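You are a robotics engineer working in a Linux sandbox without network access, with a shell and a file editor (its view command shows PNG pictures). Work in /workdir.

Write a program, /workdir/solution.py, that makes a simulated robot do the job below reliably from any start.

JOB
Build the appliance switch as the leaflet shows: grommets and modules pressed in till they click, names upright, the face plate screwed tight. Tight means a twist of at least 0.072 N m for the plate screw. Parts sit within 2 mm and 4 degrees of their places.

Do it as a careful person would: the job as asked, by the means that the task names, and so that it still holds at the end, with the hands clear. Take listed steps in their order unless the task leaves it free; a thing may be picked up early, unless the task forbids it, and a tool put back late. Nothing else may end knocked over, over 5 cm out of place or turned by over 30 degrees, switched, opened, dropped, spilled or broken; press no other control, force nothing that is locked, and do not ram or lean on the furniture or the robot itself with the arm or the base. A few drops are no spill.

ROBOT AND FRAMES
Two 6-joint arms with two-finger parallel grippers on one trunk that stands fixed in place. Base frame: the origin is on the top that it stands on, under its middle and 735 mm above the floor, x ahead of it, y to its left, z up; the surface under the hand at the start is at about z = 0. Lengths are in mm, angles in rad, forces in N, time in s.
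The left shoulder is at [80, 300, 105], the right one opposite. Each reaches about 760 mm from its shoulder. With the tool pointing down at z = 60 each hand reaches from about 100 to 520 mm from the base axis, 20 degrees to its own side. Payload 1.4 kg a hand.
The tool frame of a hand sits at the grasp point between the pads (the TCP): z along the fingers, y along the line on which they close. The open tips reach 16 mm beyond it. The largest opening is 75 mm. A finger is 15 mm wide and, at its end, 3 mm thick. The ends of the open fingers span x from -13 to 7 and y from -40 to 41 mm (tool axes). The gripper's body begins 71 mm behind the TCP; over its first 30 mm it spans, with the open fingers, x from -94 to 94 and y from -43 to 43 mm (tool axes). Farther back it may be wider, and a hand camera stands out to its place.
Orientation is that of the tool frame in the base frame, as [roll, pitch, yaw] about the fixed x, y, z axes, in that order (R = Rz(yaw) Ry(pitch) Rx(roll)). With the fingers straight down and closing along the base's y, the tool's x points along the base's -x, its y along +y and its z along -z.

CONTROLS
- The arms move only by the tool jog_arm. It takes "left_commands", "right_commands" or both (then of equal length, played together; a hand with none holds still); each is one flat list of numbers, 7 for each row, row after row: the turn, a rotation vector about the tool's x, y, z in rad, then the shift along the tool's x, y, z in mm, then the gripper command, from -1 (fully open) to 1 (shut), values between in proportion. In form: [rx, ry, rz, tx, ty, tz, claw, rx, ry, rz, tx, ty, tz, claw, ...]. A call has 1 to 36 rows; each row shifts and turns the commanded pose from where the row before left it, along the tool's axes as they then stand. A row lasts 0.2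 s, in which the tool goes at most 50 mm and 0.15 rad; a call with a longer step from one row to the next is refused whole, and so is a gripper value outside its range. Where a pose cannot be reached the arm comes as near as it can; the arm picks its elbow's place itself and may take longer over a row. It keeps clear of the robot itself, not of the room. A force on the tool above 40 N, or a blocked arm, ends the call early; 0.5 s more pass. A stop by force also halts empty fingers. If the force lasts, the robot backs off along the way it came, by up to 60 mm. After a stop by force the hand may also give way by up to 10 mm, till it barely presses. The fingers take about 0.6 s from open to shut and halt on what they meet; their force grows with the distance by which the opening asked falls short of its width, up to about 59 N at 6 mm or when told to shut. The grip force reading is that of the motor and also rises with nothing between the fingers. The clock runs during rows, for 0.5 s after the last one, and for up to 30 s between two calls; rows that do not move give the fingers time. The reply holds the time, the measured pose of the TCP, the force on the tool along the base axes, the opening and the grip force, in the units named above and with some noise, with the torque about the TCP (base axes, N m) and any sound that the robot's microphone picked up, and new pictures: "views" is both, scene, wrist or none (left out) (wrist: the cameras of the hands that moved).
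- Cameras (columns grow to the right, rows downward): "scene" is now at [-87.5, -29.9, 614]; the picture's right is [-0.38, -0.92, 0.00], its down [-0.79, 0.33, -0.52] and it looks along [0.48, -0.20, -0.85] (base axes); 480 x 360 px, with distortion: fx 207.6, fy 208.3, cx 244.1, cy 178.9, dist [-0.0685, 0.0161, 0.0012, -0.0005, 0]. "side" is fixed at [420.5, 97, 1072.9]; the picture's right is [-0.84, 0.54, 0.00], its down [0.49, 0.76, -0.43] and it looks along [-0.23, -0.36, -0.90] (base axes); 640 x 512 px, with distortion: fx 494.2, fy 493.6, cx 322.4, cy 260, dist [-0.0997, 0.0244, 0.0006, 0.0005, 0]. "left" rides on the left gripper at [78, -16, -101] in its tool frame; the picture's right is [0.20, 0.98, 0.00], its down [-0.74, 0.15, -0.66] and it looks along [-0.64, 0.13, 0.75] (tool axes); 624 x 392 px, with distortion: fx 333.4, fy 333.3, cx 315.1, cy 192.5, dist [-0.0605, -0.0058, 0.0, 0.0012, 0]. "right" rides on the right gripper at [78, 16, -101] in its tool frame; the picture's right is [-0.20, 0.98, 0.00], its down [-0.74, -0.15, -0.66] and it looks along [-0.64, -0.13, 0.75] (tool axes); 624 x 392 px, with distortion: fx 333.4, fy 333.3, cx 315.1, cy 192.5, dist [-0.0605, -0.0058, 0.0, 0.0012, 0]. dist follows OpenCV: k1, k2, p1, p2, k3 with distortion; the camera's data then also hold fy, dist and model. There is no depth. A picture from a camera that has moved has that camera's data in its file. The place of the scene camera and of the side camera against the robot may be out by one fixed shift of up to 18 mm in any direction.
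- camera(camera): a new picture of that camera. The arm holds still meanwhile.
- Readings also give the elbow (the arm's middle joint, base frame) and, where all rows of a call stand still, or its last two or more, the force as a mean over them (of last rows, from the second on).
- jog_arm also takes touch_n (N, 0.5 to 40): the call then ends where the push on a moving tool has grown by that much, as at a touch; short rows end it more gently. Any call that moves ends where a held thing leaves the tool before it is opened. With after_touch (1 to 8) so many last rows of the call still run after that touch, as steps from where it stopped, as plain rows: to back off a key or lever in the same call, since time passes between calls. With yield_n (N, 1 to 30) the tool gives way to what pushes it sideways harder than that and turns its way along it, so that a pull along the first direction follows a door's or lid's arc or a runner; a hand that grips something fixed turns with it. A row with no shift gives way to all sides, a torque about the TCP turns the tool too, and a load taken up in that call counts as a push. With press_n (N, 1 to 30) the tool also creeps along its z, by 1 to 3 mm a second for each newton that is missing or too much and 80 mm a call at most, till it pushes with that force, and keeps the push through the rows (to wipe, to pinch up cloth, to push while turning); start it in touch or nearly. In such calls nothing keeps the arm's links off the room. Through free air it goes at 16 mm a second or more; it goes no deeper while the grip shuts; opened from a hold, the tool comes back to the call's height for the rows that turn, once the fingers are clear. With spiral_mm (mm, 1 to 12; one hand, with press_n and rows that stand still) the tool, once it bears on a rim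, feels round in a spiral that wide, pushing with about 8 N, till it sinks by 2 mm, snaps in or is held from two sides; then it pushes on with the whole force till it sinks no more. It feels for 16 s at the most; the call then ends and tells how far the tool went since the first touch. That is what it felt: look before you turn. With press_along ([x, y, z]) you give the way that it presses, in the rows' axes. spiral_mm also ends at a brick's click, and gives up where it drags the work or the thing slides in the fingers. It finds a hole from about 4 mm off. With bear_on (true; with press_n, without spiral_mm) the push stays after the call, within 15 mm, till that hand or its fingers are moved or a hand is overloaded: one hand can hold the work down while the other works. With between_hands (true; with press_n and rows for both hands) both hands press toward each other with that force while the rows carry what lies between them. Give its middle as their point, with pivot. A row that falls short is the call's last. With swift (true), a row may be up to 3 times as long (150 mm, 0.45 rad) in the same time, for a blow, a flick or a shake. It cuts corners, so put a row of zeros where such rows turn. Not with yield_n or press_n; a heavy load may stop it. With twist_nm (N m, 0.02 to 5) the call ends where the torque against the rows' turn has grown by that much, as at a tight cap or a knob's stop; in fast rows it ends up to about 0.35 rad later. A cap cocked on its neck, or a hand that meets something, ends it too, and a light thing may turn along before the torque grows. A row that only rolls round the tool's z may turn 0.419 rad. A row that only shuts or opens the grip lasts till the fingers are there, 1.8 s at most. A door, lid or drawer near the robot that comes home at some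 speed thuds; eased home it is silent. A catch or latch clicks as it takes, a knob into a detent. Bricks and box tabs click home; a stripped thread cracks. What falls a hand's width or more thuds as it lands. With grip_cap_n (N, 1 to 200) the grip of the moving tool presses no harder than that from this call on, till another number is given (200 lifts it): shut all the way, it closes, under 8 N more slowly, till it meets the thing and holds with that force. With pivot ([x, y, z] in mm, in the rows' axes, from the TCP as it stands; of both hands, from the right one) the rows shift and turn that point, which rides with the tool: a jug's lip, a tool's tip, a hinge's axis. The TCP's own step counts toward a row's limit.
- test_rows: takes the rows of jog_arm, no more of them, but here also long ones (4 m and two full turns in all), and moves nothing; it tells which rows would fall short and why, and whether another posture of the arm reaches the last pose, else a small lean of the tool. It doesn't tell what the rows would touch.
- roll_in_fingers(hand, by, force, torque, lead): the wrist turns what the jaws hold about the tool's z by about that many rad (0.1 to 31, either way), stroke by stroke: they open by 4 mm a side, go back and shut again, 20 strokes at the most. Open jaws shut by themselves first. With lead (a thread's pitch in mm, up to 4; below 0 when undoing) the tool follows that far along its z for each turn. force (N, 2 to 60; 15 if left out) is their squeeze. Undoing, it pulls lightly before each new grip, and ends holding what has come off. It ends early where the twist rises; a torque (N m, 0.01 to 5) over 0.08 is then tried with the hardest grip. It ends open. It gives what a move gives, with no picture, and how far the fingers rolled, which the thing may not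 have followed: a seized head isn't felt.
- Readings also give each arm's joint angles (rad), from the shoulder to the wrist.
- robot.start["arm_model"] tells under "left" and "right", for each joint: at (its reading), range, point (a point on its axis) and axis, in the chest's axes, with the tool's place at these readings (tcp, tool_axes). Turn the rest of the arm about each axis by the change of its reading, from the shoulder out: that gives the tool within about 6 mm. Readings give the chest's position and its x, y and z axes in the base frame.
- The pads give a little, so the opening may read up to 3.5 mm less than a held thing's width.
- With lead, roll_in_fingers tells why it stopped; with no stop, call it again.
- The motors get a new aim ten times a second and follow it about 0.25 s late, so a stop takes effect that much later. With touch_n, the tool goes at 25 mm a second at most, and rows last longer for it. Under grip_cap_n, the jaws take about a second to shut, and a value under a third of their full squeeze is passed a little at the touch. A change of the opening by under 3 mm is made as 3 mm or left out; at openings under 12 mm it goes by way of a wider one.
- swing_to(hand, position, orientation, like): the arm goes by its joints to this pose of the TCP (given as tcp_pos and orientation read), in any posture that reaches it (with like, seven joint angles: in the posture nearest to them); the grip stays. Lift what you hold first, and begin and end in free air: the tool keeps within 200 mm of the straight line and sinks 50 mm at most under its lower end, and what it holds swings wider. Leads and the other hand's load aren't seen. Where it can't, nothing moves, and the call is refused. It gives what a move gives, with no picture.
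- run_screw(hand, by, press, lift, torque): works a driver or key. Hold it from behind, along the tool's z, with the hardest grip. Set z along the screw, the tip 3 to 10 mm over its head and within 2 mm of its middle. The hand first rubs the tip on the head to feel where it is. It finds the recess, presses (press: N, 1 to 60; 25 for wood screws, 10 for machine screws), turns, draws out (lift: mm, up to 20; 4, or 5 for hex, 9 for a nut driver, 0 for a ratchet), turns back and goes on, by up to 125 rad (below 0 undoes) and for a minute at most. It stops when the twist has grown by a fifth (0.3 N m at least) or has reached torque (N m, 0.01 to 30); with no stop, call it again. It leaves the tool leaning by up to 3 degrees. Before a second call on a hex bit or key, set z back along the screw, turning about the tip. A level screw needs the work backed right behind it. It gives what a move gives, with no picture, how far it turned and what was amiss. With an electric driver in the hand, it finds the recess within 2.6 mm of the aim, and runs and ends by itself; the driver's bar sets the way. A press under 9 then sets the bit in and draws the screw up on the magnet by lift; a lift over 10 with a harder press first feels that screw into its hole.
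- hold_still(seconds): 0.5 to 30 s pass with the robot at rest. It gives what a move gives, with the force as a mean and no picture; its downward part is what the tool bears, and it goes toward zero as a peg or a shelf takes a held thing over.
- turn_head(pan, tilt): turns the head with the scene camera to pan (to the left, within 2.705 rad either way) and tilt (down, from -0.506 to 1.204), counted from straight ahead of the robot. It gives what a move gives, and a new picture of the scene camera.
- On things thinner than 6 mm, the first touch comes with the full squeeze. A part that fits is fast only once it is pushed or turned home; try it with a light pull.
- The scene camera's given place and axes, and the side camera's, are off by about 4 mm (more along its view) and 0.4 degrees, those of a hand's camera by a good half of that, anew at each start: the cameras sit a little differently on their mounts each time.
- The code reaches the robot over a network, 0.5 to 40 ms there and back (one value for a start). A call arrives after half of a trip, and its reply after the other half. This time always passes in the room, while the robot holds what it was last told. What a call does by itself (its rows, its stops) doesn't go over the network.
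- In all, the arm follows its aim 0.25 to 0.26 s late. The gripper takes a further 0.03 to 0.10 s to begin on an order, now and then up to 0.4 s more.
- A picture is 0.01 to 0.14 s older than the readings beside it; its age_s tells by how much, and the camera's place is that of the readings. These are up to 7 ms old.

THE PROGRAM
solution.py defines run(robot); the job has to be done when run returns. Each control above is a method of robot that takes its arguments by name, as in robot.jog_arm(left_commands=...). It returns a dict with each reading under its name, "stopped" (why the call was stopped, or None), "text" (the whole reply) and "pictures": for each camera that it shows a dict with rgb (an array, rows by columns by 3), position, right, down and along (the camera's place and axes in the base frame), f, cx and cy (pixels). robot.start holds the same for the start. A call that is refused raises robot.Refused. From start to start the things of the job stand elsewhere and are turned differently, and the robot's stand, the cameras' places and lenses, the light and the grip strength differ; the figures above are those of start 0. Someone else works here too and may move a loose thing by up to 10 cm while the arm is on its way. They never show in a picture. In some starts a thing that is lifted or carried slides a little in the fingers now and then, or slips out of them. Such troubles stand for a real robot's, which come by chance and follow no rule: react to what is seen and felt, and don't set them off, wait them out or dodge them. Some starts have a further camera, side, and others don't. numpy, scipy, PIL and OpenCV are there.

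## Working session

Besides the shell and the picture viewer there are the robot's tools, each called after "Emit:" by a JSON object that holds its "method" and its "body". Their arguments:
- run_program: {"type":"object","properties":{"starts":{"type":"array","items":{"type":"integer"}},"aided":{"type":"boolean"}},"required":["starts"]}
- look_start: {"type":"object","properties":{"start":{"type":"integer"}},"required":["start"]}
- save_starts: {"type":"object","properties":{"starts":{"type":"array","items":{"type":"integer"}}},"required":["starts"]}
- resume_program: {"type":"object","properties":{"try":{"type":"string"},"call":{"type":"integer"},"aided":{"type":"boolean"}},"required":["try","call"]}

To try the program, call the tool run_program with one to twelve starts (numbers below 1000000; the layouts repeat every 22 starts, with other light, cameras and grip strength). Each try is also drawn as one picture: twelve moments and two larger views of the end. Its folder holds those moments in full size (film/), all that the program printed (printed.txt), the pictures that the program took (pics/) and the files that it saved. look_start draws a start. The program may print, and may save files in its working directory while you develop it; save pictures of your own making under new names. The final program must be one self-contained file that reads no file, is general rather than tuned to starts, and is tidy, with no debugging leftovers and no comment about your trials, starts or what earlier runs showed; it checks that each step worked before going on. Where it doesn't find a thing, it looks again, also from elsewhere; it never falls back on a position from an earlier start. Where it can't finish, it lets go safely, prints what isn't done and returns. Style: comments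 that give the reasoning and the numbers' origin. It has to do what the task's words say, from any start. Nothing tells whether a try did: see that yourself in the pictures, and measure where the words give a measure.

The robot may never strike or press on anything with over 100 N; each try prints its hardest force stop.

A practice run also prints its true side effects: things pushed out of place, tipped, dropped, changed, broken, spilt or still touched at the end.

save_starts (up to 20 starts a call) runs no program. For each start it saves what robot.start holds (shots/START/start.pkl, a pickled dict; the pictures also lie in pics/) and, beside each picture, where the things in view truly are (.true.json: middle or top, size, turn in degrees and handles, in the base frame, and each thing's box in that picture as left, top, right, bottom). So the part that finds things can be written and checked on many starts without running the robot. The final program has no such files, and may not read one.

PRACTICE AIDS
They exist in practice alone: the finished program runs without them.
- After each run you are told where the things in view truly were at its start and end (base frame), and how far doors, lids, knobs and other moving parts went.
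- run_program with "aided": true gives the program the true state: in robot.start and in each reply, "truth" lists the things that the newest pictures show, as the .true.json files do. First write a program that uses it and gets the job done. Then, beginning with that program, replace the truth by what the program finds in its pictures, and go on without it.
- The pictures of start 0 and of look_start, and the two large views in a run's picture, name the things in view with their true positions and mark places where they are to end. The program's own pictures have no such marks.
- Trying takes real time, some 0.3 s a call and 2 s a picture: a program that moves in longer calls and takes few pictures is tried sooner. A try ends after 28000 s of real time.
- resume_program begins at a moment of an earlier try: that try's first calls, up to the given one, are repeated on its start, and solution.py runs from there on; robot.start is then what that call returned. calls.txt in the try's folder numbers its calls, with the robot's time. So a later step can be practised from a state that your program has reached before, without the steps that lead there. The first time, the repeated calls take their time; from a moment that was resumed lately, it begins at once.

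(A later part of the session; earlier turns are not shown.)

Emit:
{"method": "run_program", "body": {"starts": [140,141,142,143,144,145,146,147,148,149], "aided": true}}

```text
start 140: the program ran to its end; ended at 803 s after 527 calls; force stops 0; side effects: none; picture: runs/063_start140/film.png
truly, at the start (base frame, mm): grid yoke middle [214.0, -59.0, 22.0], turned -98.0 degrees; grid yoke middle [291.0, -69.0, 22.0], turned -98.0 degrees; face plate middle [417.0, -86.0, 22.0], turned -98.0 degrees; cable grommet middle [408.0, -469.0, 8.0], turned -92.0 degrees; cable grommet middle [408.0, -520.0, 8.0], turned -114.0 degrees; oven switch module middle [342.0, -519.0, 17.0], turned -84.0 degrees; hob switch module middle [252.0, -569.0, 17.0], turned -63.0 degrees; hood switch module middle [353.0, -667.0, 17.0], turned -121.0 degrees; boiling tap switch module middle [159.0, -365.0, 17.0], turned -84.0 degrees; fridge switch module middle [143.0, -602.0, 17.0], turned -75.0 degrees; freezer switch module middle [399.0, -580.0, 17.0], turned -96.0 degrees; dishwasher switch module middle [179.0, -505.0, 17.0], turned -68.0 degrees; wine cooler switch module middle [297.0, -466.0, 17.0], turned -111.0 degrees; plate screw middle [475.0, -546.0, 21.0], turned -72.0 degrees; leg socket middle [356.0, 243.0, 28.0], turned -90.0 degrees; levelling foot middle [465.0, 243.0, 21.0], turned -90.0 degrees
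truly, at the end (base frame, mm): grid yoke middle [214.0, -59.0, 22.0], turned -98.0 degrees; grid yoke middle [291.0, -69.0, 22.0], turned -98.0 degrees; face plate middle [417.0, -86.0, 22.0], turned -98.0 degrees; cable grommet middle [412.0, -478.0, 8.0], turned -72.0 degrees; cable grommet middle [441.0, -537.0, 8.0], turned 113.0 degrees; oven switch module middle [341.0, -522.0, 17.0], turned -92.0 degrees; hob switch module middle [73.0, -572.0, 17.0], turned 3.0 degrees; hood switch module middle [353.0, -667.0, 17.0], turned -121.0 degrees; boiling tap switch module middle [70.0, -500.0, 17.0], turned -177.0 degrees; fridge switch module middle [143.0, -602.0, 17.0], turned -75.0 degrees; freezer switch module middle [218.0, -413.0, 17.0], turned -169.0 degrees; dishwasher switch module middle [179.0, -505.0, 17.0], turned -68.0 degrees; wine cooler switch module middle [399.0, -522.0, 17.0], turned 44.0 degrees; plate screw middle [462.0, -508.0, 21.0], turned -72.0 degrees; plate screw middle [475.0, -546.0, 21.0], turned -72.0 degrees; leg socket middle [356.0, 243.0, 28.0], turned -90.0 degrees
tap module: test drop
tap module: the fallen module is not where it was seen
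hob module: test drop
wine module: test drop
freezer module: test drop
The switch is built.

start 141: the program ran to its end; ended at 1204 s after 660 calls; force stops 0; side effects: none; picture: runs/063_start141/film.png
truly, at the start (base frame, mm): grid yoke middle [187.0, -91.0, 22.0], turned -85.0 degrees; grid yoke middle [265.0, -85.0, 22.0], turned -85.0 degrees; face plate middle [392.0, -75.0, 22.0], turned -85.0 degrees; cable grommet middle [398.0, -441.0, 8.0], turned -86.0 degrees; cable grommet middle [385.0, -495.0, 8.0], turned -86.0 degrees; oven switch module middle [328.0, -517.0, 17.0], turned -104.0 degrees; hob switch module middle [182.0, -582.0, 17.0], turned -113.0 degrees; hood switch module middle [306.0, -639.0, 17.0], turned -106.0 degrees; boiling tap switch module middle [141.0, -389.0, 17.0], turned -84.0 degrees; fridge switch module middle [225.0, -637.0, 17.0], turned -122.0 degrees; freezer switch module middle [295.0, -584.0, 17.0], turned -61.0 degrees; dishwasher switch module middle [176.0, -463.0, 17.0], turned -112.0 degrees; wine cooler switch module middle [278.0, -462.0, 17.0], turned -85.0 degrees; leg socket middle [356.0, 243.0, 28.0], turned -90.0 degrees; levelling foot middle [465.0, 243.0, 21.0], turned -90.0 degrees; socket block middle [310.0, 243.0, 9.0], turned -90.0 degrees
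truly, at the end (base frame, mm): grid yoke middle [187.0, -91.0, 22.0], turned -85.0 degrees; grid yoke middle [265.0, -85.0, 22.0], turned -85.0 degrees; face plate middle [392.0, -75.0, 22.0], turned -85.0 degrees; cable grommet middle [419.0, -463.0, 8.0], turned -81.0 degrees; cable grommet middle [385.0, -494.0, 8.0], turned -86.0 degrees; oven switch module middle [268.0, -525.0, 17.0], turned -119.0 degrees; hob switch module middle [140.0, -591.0, 17.0], turned 8.0 degrees; hood switch module middle [306.0, -639.0, 17.0], turned -106.0 degrees; boiling tap switch module middle [56.0, -534.0, 17.0], turned -168.0 degrees; fridge switch module middle [225.0, -637.0, 17.0], turned -122.0 degrees; freezer switch module middle [300.0, -495.0, 17.0], turned -128.0 degrees; dishwasher switch module middle [176.0, -463.0, 17.0], turned -112.0 degrees; wine cooler switch module middle [56.0, -608.0, 17.0], turned 93.0 degrees; leg socket middle [356.0, 243.0, 28.0], turned -90.0 degrees; levelling foot middle [465.0, 243.0, 21.0], turned -90.0 degrees; socket block middle [310.0, 243.0, 9.0], turned -90.0 degrees
truly, parts that move: electric cross screwdriver shaft turns from 0 (shut) to 360 (open) degrees: -0 at the start, -0 to -0 on the way, -0 at the end; way bar (green end pushed in: it drives in; red: o slides from -5 (shut) to 5 (open) mm: 5 at the start, 5 to 5 on the way, 5 at the end
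tap module: test drop
tap module: no module is to be found
hob module: test drop
wine module: test drop
freezer module: test drop
The switch is built.

start 142: the program ran to its end; ended at 230 s after 1548 calls; force stops 0; side effects: none; picture: runs/063_start142/film.png
truly, at the start (base frame, mm): grid yoke middle [169.0, -83.0, 22.0], turned -87.0 degrees; grid yoke middle [247.0, -79.0, 22.0], turned -87.0 degrees; face plate middle [374.0, -73.0, 22.0], turned -87.0 degrees; cable grommet middle [388.0, -456.0, 8.0], turned -105.0 degrees; cable grommet middle [389.0, -528.0, 8.0], turned -102.0 degrees; oven switch module middle [298.0, -515.0, 17.0], turned -58.0 degrees; hob switch module middle [169.0, -540.0, 17.0], turned -110.0 degrees; hood switch module middle [338.0, -675.0, 17.0], turned -103.0 degrees; boiling tap switch module middle [185.0, -420.0, 17.0], turned -109.0 degrees; fridge switch module middle [237.0, -579.0, 17.0], turned -121.0 degrees; freezer switch module middle [357.0, -604.0, 17.0], turned -73.0 degrees; dishwasher switch module middle [227.0, -484.0, 17.0], turned -88.0 degrees; wine cooler switch module middle [306.0, -442.0, 17.0], turned -89.0 degrees; leg socket middle [356.0, 243.0, 28.0], turned -90.0 degrees; levelling foot middle [465.0, 243.0, 21.0], turned -90.0 degrees; socket block middle [310.0, 243.0, 9.0], turned -90.0 degrees
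truly, at the end (base frame, mm): grid yoke middle [169.0, -83.0, 22.0], turned -87.0 degrees; grid yoke middle [247.0, -79.0, 22.0], turned -87.0 degrees; face plate middle [374.0, -73.0, 22.0], turned -87.0 degrees; cable grommet middle [388.0, -456.0, 8.0], turned -105.0 degrees; cable grommet middle [389.0, -528.0, 8.0], turned -102.0 degrees; oven switch module middle [298.0, -515.0, 17.0], turned -58.0 degrees; hob switch module middle [169.0, -540.0, 17.0], turned -110.0 degrees; hood switch module middle [338.0, -675.0, 17.0], turned -103.0 degrees; boiling tap switch module middle [160.0, -327.0, 17.0], turned -120.0 degrees; fridge switch module middle [237.0, -579.0, 17.0], turned -121.0 degrees; freezer switch module middle [357.0, -604.0, 17.0], turned -73.0 degrees; dishwasher switch module middle [227.0, -484.0, 17.0], turned -88.0 degrees; wine cooler switch module middle [306.0, -442.0, 17.0], turned -89.0 degrees; leg socket middle [356.0, 243.0, 28.0], turned -90.0 degrees; levelling foot middle [465.0, 243.0, 21.0], turned -90.0 degrees; socket block middle [310.0, 243.0, 9.0], turned -90.0 degrees
tap module: the module is not where it was seen
tap module: the module is not where it was seen
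tap module: the module is out of reach
tap module: the module is out of reach
given up tap module []
quick end

start 143: the program ran to its end; ended at 838 s after 404 calls; force stops 0; side effects: none; picture: runs/063_start143/film.png
truly, at the start (base frame, mm): grid yoke middle [187.0, -98.0, 22.0], turned -90.0 degrees; grid yoke middle [265.0, -99.0, 22.0], turned -90.0 degrees; face plate middle [392.0, -100.0, 22.0], turned -90.0 degrees; cable grommet middle [352.0, -447.0, 8.0], turned -85.0 degrees; cable grommet middle [392.0, -528.0, 8.0], turned -83.0 degrees; oven switch module middle [307.0, -511.0, 17.0], turned -77.0 degrees; hob switch module middle [256.0, -575.0, 17.0], turned -85.0 degrees; hood switch module middle [393.0, -592.0, 17.0], turned -103.0 degrees; boiling tap switch module middle [182.0, -467.0, 17.0], turned -78.0 degrees; fridge switch module middle [208.0, -647.0, 17.0], turned -94.0 degrees; freezer switch module middle [335.0, -571.0, 17.0], turned -101.0 degrees; dishwasher switch module middle [220.0, -517.0, 17.0], turned -80.0 degrees; wine cooler switch module middle [272.0, -445.0, 17.0], turned -82.0 degrees; leg socket middle [356.0, 243.0, 28.0], turned -90.0 degrees; levelling foot middle [465.0, 243.0, 21.0], turned -90.0 degrees; socket block middle [310.0, 243.0, 9.0], turned -90.0 degrees
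truly, at the end (base frame, mm): grid yoke middle [187.0, -98.0, 22.0], turned -90.0 degrees; grid yoke middle [265.0, -99.0, 22.0], turned -90.0 degrees; face plate middle [392.0, -100.0, 22.0], turned -90.0 degrees; cable grommet middle [352.0, -447.0, 8.0], turned -85.0 degrees; cable grommet middle [392.0, -528.0, 8.0], turned -83.0 degrees; oven switch module middle [150.0, -499.0, 17.0], turned 66.0 degrees; hob switch module middle [208.0, -481.0, 16.0], turned -84.0 degrees; hood switch module middle [393.0, -592.0, 17.0], turned -103.0 degrees; boiling tap switch module middle [62.0, -484.0, 17.0], turned 141.0 degrees; fridge switch module middle [208.0, -647.0, 17.0], turned -94.0 degrees; freezer switch module middle [335.0, -571.0, 17.0], turned -101.0 degrees; dishwasher switch module middle [220.0, -517.0, 17.0], turned -80.0 degrees; wine cooler switch module middle [62.0, -606.0, 17.0], turned 8.0 degrees; leg socket middle [356.0, 243.0, 28.0], turned -90.0 degrees; levelling foot middle [465.0, 243.0, 21.0], turned -90.0 degrees; socket block middle [310.0, 243.0, 9.0], turned -90.0 degrees
tap module: test drop
tap module: row 1 steps farther than a row can; nothing moved
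On the way up: row 1 steps farther than a row can; nothing moved
On the way up: row 1 steps farther than a row can; nothing moved
hob module: test drop
hob module: no module is to be found
hob module: no module is to be found
hob module: no module is to be found
given up hob module [('hob', [208.0, -481.0, 16.0], -84.0, 171)]
quick end

start 144: the program ran to its end; ended at 765 s after 437 calls; force stops 0; side effects: none; picture: runs/063_start144/film.png
truly, at the start (base frame, mm): grid yoke middle [228.0, -92.0, 22.0], turned -89.0 degrees; grid yoke middle [306.0, -90.0, 22.0], turned -89.0 degrees; face plate middle [433.0, -87.0, 22.0], turned -89.0 degrees; cable grommet middle [398.0, -465.0, 8.0], turned -94.0 degrees; cable grommet middle [395.0, -511.0, 8.0], turned -94.0 degrees; oven switch module middle [198.0, -372.0, 17.0], turned -93.0 degrees; hob switch module middle [127.0, -530.0, 17.0], turned -81.0 degrees; hood switch module middle [354.0, -639.0, 17.0], turned -70.0 degrees; boiling tap switch module middle [182.0, -450.0, 17.0], turned -62.0 degrees; fridge switch module middle [216.0, -604.0, 17.0], turned -51.0 degrees; freezer switch module middle [337.0, -512.0, 17.0], turned -79.0 degrees; dishwasher switch module middle [292.0, -562.0, 17.0], turned -75.0 degrees; wine cooler switch module middle [311.0, -443.0, 17.0], turned -88.0 degrees; leg socket middle [356.0, 243.0, 28.0], turned -90.0 degrees; levelling foot middle [465.0, 243.0, 21.0], turned -90.0 degrees; socket block middle [310.0, 243.0, 9.0], turned -90.0 degrees
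truly, at the end (base frame, mm): grid yoke middle [228.0, -92.0, 22.0], turned -89.0 degrees; grid yoke middle [306.0, -90.0, 22.0], turned -89.0 degrees; face plate middle [433.0, -87.0, 22.0], turned -89.0 degrees; cable grommet middle [398.0, -465.0, 8.0], turned -94.0 degrees; cable grommet middle [395.0, -511.0, 8.0], turned -94.0 degrees; oven switch module middle [198.0, -372.0, 17.0], turned -93.0 degrees; hob switch module middle [85.0, -567.0, 17.0], turned 138.0 degrees; hood switch module middle [354.0, -639.0, 17.0], turned -70.0 degrees; boiling tap switch module middle [177.0, -449.0, 17.0], turned 81.0 degrees; fridge switch module middle [216.0, -604.0, 17.0], turned -51.0 degrees; freezer switch module middle [221.0, -528.0, 17.0], turned -150.0 degrees; dishwasher switch module middle [292.0, -562.0, 17.0], turned -75.0 degrees; wine cooler switch module middle [106.0, -493.0, 17.0], turned 149.0 degrees; leg socket middle [356.0, 243.0, 28.0], turned -90.0 degrees; levelling foot middle [465.0, 243.0, 21.0], turned -90.0 degrees; socket block middle [310.0, 243.0, 9.0], turned -90.0 degrees
tap module: test drop
hob module: test drop
wine module: test drop
freezer module: test drop
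The switch is built.

start 145: the program ran to its end; ended at 922 s after 482 calls; force stops 0; side effects: none; picture: runs/063_start145/film.png
truly, at the start (base frame, mm): grid yoke middle [162.0, -90.0, 22.0], turned -87.0 degrees; grid yoke middle [240.0, -86.0, 22.0], turned -87.0 degrees; face plate middle [366.0, -81.0, 22.0], turned -87.0 degrees; cable grommet middle [340.0, -466.0, 8.0], turned -124.0 degrees; cable grommet middle [435.0, -510.0, 8.0], turned -122.0 degrees; oven switch module middle [336.0, -518.0, 17.0], turned -82.0 degrees; hob switch module middle [142.0, -519.0, 17.0], turned -64.0 degrees; hood switch module middle [318.0, -637.0, 17.0], turned -78.0 degrees; boiling tap switch module middle [183.0, -373.0, 17.0], turned -88.0 degrees; fridge switch module middle [191.0, -595.0, 17.0], turned -99.0 degrees; freezer switch module middle [294.0, -583.0, 17.0], turned -75.0 degrees; dishwasher switch module middle [279.0, -532.0, 17.0], turned -89.0 degrees; wine cooler switch module middle [254.0, -480.0, 17.0], turned -114.0 degrees; leg socket middle [356.0, 243.0, 28.0], turned -90.0 degrees; levelling foot middle [465.0, 243.0, 21.0], turned -90.0 degrees; socket block middle [310.0, 243.0, 9.0], turned -90.0 degrees
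truly, at the end (base frame, mm): grid yoke middle [162.0, -90.0, 22.0], turned -87.0 degrees; grid yoke middle [240.0, -86.0, 22.0], turned -87.0 degrees; face plate middle [366.0, -81.0, 22.0], turned -87.0 degrees; cable grommet middle [343.0, -460.0, 8.0], turned -115.0 degrees; cable grommet middle [435.0, -510.0, 8.0], turned -122.0 degrees; oven switch module middle [337.0, -524.0, 17.0], turned -82.0 degrees; hob switch module middle [96.0, -487.0, 17.0], turned 146.0 degrees; hood switch module middle [318.0, -637.0, 17.0], turned -78.0 degrees; boiling tap switch module middle [67.0, -608.0, 17.0], turned 6.0 degrees; fridge switch module middle [191.0, -595.0, 17.0], turned -99.0 degrees; freezer switch module middle [334.0, -492.0, 24.0], turned -75.0 degrees; dishwasher switch module middle [279.0, -532.0, 17.0], turned -89.0 degrees; wine cooler switch module middle [242.0, -453.0, 17.0], turned 54.0 degrees; leg socket middle [356.0, 243.0, 28.0], turned -90.0 degrees; levelling foot middle [465.0, 243.0, 21.0], turned -90.0 degrees; socket block middle [310.0, 243.0, 9.0], turned -90.0 degrees
tap module: test drop
tap module: the fingers shut to 36.1 mm, which is no fallen module
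hob module: test drop
wine module: test drop
freezer module: test drop
freezer module: no module is to be found
freezer module: no module is to be found
freezer module: no module is to be found
given up freezer module [('freezer', [334.0, -492.0, 24.0], -75.0, 97)]
quick end

start 146: the program ran to its end; ended at 251 s after 83 calls; force stops 0; side effects: none; picture: runs/063_start146/film.png
truly, at the start (base frame, mm): grid yoke middle [105.0, -62.0, 22.0], turned -98.0 degrees; grid yoke middle [182.0, -73.0, 22.0], turned -98.0 degrees; face plate middle [308.0, -92.0, 22.0], turned -98.0 degrees; cable grommet middle [390.0, -455.0, 8.0], turned -90.0 degrees; cable grommet middle [364.0, -508.0, 8.0], turned -81.0 degrees; oven switch module middle [311.0, -504.0, 17.0], turned -98.0 degrees; hob switch module middle [163.0, -523.0, 17.0], turned -67.0 degrees; hood switch module middle [325.0, -630.0, 17.0], turned -70.0 degrees; boiling tap switch module middle [172.0, -332.0, 17.0], turned -84.0 degrees; fridge switch module middle [148.0, -619.0, 17.0], turned -57.0 degrees; freezer switch module middle [246.0, -467.0, 17.0], turned -99.0 degrees; dishwasher switch module middle [186.0, -399.0, 17.0], turned -99.0 degrees; wine cooler switch module middle [328.0, -446.0, 17.0], turned -88.0 degrees; leg socket middle [356.0, 243.0, 28.0], turned -90.0 degrees; levelling foot middle [465.0, 243.0, 21.0], turned -90.0 degrees; socket block middle [310.0, 243.0, 9.0], turned -90.0 degrees
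truly, at the end (base frame, mm): grid yoke middle [105.0, -62.0, 22.0], turned -98.0 degrees; grid yoke middle [182.0, -73.0, 22.0], turned -98.0 degrees; face plate middle [308.0, -92.0, 22.0], turned -98.0 degrees; cable grommet middle [390.0, -455.0, 8.0], turned -90.0 degrees; cable grommet middle [364.0, -508.0, 8.0], turned -81.0 degrees; oven switch module middle [311.0, -504.0, 17.0], turned -98.0 degrees; hob switch module middle [163.0, -523.0, 17.0], turned -67.0 degrees; hood switch module middle [325.0, -630.0, 17.0], turned -70.0 degrees; boiling tap switch module middle [127.0, -309.0, 17.0], turned -101.0 degrees; fridge switch module middle [148.0, -619.0, 17.0], turned -57.0 degrees; freezer switch module middle [246.0, -467.0, 17.0], turned -99.0 degrees; dishwasher switch module middle [186.0, -399.0, 17.0], turned -99.0 degrees; wine cooler switch module middle [328.0, -446.0, 17.0], turned -88.0 degrees; plate screw middle [437.0, -480.0, 21.0], turned -75.0 degrees; plate screw middle [447.0, -519.0, 21.0], turned -75.0 degrees; leg socket middle [356.0, 243.0, 28.0], turned -90.0 degrees
tap module: test drop
tap module: the module is out of reach
tap module: the module is out of reach
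tap module: the module is out of reach
given up tap module []
quick end

start 147: the program ran to its end; ended at 410 s after 169 calls; force stops 0; side effects: none; picture: runs/063_start147/film.png
truly, at the start (base frame, mm): grid yoke middle [111.0, -110.0, 22.0], turned -84.0 degrees; grid yoke middle [188.0, -102.0, 22.0], turned -84.0 degrees; face plate middle [315.0, -89.0, 22.0], turned -84.0 degrees; cable grommet middle [343.0, -452.0, 8.0], turned -102.0 degrees; cable grommet middle [378.0, -515.0, 8.0], turned -57.0 degrees; oven switch module middle [316.0, -501.0, 17.0], turned -84.0 degrees; hob switch module middle [180.0, -590.0, 17.0], turned -105.0 degrees; hood switch module middle [277.0, -665.0, 17.0], turned -88.0 degrees; boiling tap switch module middle [202.0, -362.0, 17.0], turned -94.0 degrees; fridge switch module middle [113.0, -583.0, 17.0], turned -108.0 degrees; freezer switch module middle [177.0, -486.0, 17.0], turned -90.0 degrees; dishwasher switch module middle [290.0, -557.0, 17.0], turned -111.0 degrees; wine cooler switch module middle [284.0, -443.0, 17.0], turned -93.0 degrees; leg socket middle [356.0, 243.0, 28.0], turned -90.0 degrees; levelling foot middle [465.0, 243.0, 21.0], turned -90.0 degrees; socket block middle [310.0, 243.0, 9.0], turned -90.0 degrees
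truly, at the end (base frame, mm): grid yoke middle [111.0, -110.0, 22.0], turned -84.0 degrees; grid yoke middle [188.0, -102.0, 22.0], turned -84.0 degrees; face plate middle [315.0, -89.0, 22.0], turned -84.0 degrees; cable grommet middle [343.0, -452.0, 8.0], turned -102.0 degrees; cable grommet middle [378.0, -515.0, 8.0], turned -57.0 degrees; oven switch module middle [316.0, -501.0, 17.0], turned -84.0 degrees; hob switch module middle [180.0, -590.0, 17.0], turned -105.0 degrees; hood switch module middle [277.0, -665.0, 17.0], turned -88.0 degrees; boiling tap switch module middle [376.0, -315.0, 34.0], turned 87.0 degrees; fridge switch module middle [113.0, -583.0, 17.0], turned -108.0 degrees; freezer switch module middle [177.0, -486.0, 17.0], turned -90.0 degrees; dishwasher switch module middle [290.0, -557.0, 17.0], turned -111.0 degrees; wine cooler switch module middle [284.0, -443.0, 17.0], turned -93.0 degrees; leg socket middle [356.0, 243.0, 28.0], turned -90.0 degrees; levelling foot middle [465.0, 243.0, 21.0], turned -90.0 degrees; socket block middle [310.0, 243.0, 9.0], turned -90.0 degrees
tap module: test drop
tap module: no module is to be found
tap module: no module is to be found
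tap module: no module is to be found
given up tap module [('boiling', [376.0, -315.0, 34.0], 87.0, 86)]
quick end

start 148: the program ran to its end; ended at 683 s after 400 calls; force stops 0; side effects: none; picture: runs/063_start148/film.png
truly, at the start (base frame, mm): grid yoke middle [179.0, -84.0, 22.0], turned -92.0 degrees; grid yoke middle [257.0, -87.0, 22.0], turned -92.0 degrees; face plate middle [384.0, -91.0, 22.0], turned -92.0 degrees; cable grommet middle [386.0, -453.0, 8.0], turned -100.0 degrees; cable grommet middle [390.0, -513.0, 8.0], turned -90.0 degrees; oven switch module middle [295.0, -518.0, 17.0], turned -82.0 degrees; hob switch module middle [177.0, -494.0, 17.0], turned -55.0 degrees; hood switch module middle [197.0, -561.0, 17.0], turned -85.0 degrees; boiling tap switch module middle [186.0, -401.0, 17.0], turned -68.0 degrees; fridge switch module middle [375.0, -611.0, 17.0], turned -79.0 degrees; freezer switch module middle [382.0, -559.0, 17.0], turned -92.0 degrees; dishwasher switch module middle [256.0, -467.0, 17.0], turned -77.0 degrees; wine cooler switch module middle [328.0, -472.0, 17.0], turned -102.0 degrees; leg socket middle [356.0, 243.0, 28.0], turned -90.0 degrees; levelling foot middle [465.0, 243.0, 21.0], turned -90.0 degrees; socket block middle [310.0, 243.0, 9.0], turned -90.0 degrees
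truly, at the end (base frame, mm): grid yoke middle [179.0, -84.0, 22.0], turned -92.0 degrees; grid yoke middle [257.0, -87.0, 22.0], turned -92.0 degrees; face plate middle [384.0, -91.0, 22.0], turned -92.0 degrees; cable grommet middle [402.0, -420.0, 8.0], turned 130.0 degrees; cable grommet middle [390.0, -515.0, 8.0], turned -90.0 degrees; oven switch module middle [295.0, -518.0, 17.0], turned -82.0 degrees; hob switch module middle [86.0, -499.0, 17.0], turned -155.0 degrees; hood switch module middle [197.0, -562.0, 17.0], turned -85.0 degrees; boiling tap switch module middle [63.0, -606.0, 17.0], turned -177.0 degrees; fridge switch module middle [375.0, -611.0, 17.0], turned -79.0 degrees; freezer switch module middle [344.0, -426.0, 13.0], turned -141.0 degrees; dishwasher switch module middle [261.0, -480.0, 17.0], turned -103.0 degrees; wine cooler switch module middle [142.0, -466.0, 17.0], turned -15.0 degrees; plate screw middle [441.0, -459.0, 21.0], turned -85.0 degrees; leg socket middle [356.0, 243.0, 28.0], turned -90.0 degrees; levelling foot middle [465.0, 243.0, 21.0], turned -90.0 degrees
truly, parts that move: way bar (green end pushed in: it drives in; red: o slides from -5 (shut) to 5 (open) mm: 5 at the start, 5 to 5 on the way, 5 at the end; electric cross screwdriver shaft turns from 0 (shut) to 360 (open) degrees: -0 at the start, -0 to -0 on the way, -0 at the end
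tap module: test drop
hob module: test drop
wine module: test drop
freezer module: test drop
freezer module: the fallen module is not where it was seen
freezer module: the fallen module is not where it was seen
freezer module: the fallen module is not where it was seen
given up freezer module [('freezer', [344.0, -426.0, 13.0], -141.0, 86)]
quick end

start 149: the program ran to its end; ended at 271 s after 124 calls; force stops 0; side effects: none; picture: runs/063_start149/film.png
truly, at the start (base frame, mm): grid yoke middle [152.0, -59.0, 22.0], turned -100.0 degrees; grid yoke middle [229.0, -72.0, 22.0], turned -100.0 degrees; face plate middle [354.0, -93.0, 22.0], turned -100.0 degrees; cable grommet middle [290.0, -454.0, 8.0], turned -89.0 degrees; cable grommet middle [366.0, -451.0, 8.0], turned -103.0 degrees; oven switch module middle [297.0, -510.0, 17.0], turned -106.0 degrees; hob switch module middle [190.0, -555.0, 17.0], turned -92.0 degrees; hood switch module middle [402.0, -612.0, 17.0], turned -88.0 degrees; boiling tap switch module middle [183.0, -369.0, 17.0], turned -100.0 degrees; fridge switch module middle [160.0, -615.0, 17.0], turned -125.0 degrees; freezer switch module middle [412.0, -562.0, 17.0], turned -55.0 degrees; dishwasher switch module middle [184.0, -479.0, 17.0], turned -88.0 degrees; wine cooler switch module middle [201.0, -420.0, 17.0], turned -89.0 degrees; plate screw middle [500.0, -505.0, 21.0], turned -109.0 degrees; leg socket middle [356.0, 243.0, 28.0], turned -90.0 degrees; levelling foot middle [465.0, 243.0, 21.0], turned -90.0 degrees
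truly, at the end (base frame, mm): grid yoke middle [152.0, -59.0, 22.0], turned -100.0 degrees; grid yoke middle [229.0, -72.0, 22.0], turned -100.0 degrees; face plate middle [354.0, -93.0, 22.0], turned -100.0 degrees; cable grommet middle [290.0, -454.0, 8.0], turned -89.0 degrees; cable grommet middle [366.0, -451.0, 8.0], turned -103.0 degrees; oven switch module middle [297.0, -510.0, 17.0], turned -106.0 degrees; hob switch module middle [190.0, -555.0, 17.0], turned -92.0 degrees; hood switch module middle [402.0, -612.0, 17.0], turned -88.0 degrees; boiling tap switch module middle [236.0, -355.0, 20.0], turned 0.0 degrees; fridge switch module middle [160.0, -615.0, 17.0], turned -125.0 degrees; freezer switch module middle [412.0, -562.0, 17.0], turned -55.0 degrees; dishwasher switch module middle [118.0, -437.0, 17.0], turned -87.0 degrees; wine cooler switch module middle [201.0, -420.0, 17.0], turned -89.0 degrees; leg socket middle [356.0, 243.0, 28.0], turned -90.0 degrees; levelling foot middle [465.0, 243.0, 21.0], turned -90.0 degrees; socket block middle [310.0, 243.0, 9.0], turned -90.0 degrees
tap module: test drop
tap module: from close by, the module lies the other way round
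tap module: the module is not where it was seen
tap module: the module is not where it was seen
given up tap module [('boiling', [236.0, -355.0, 20.0], 0.0, 83)]
quick end
```

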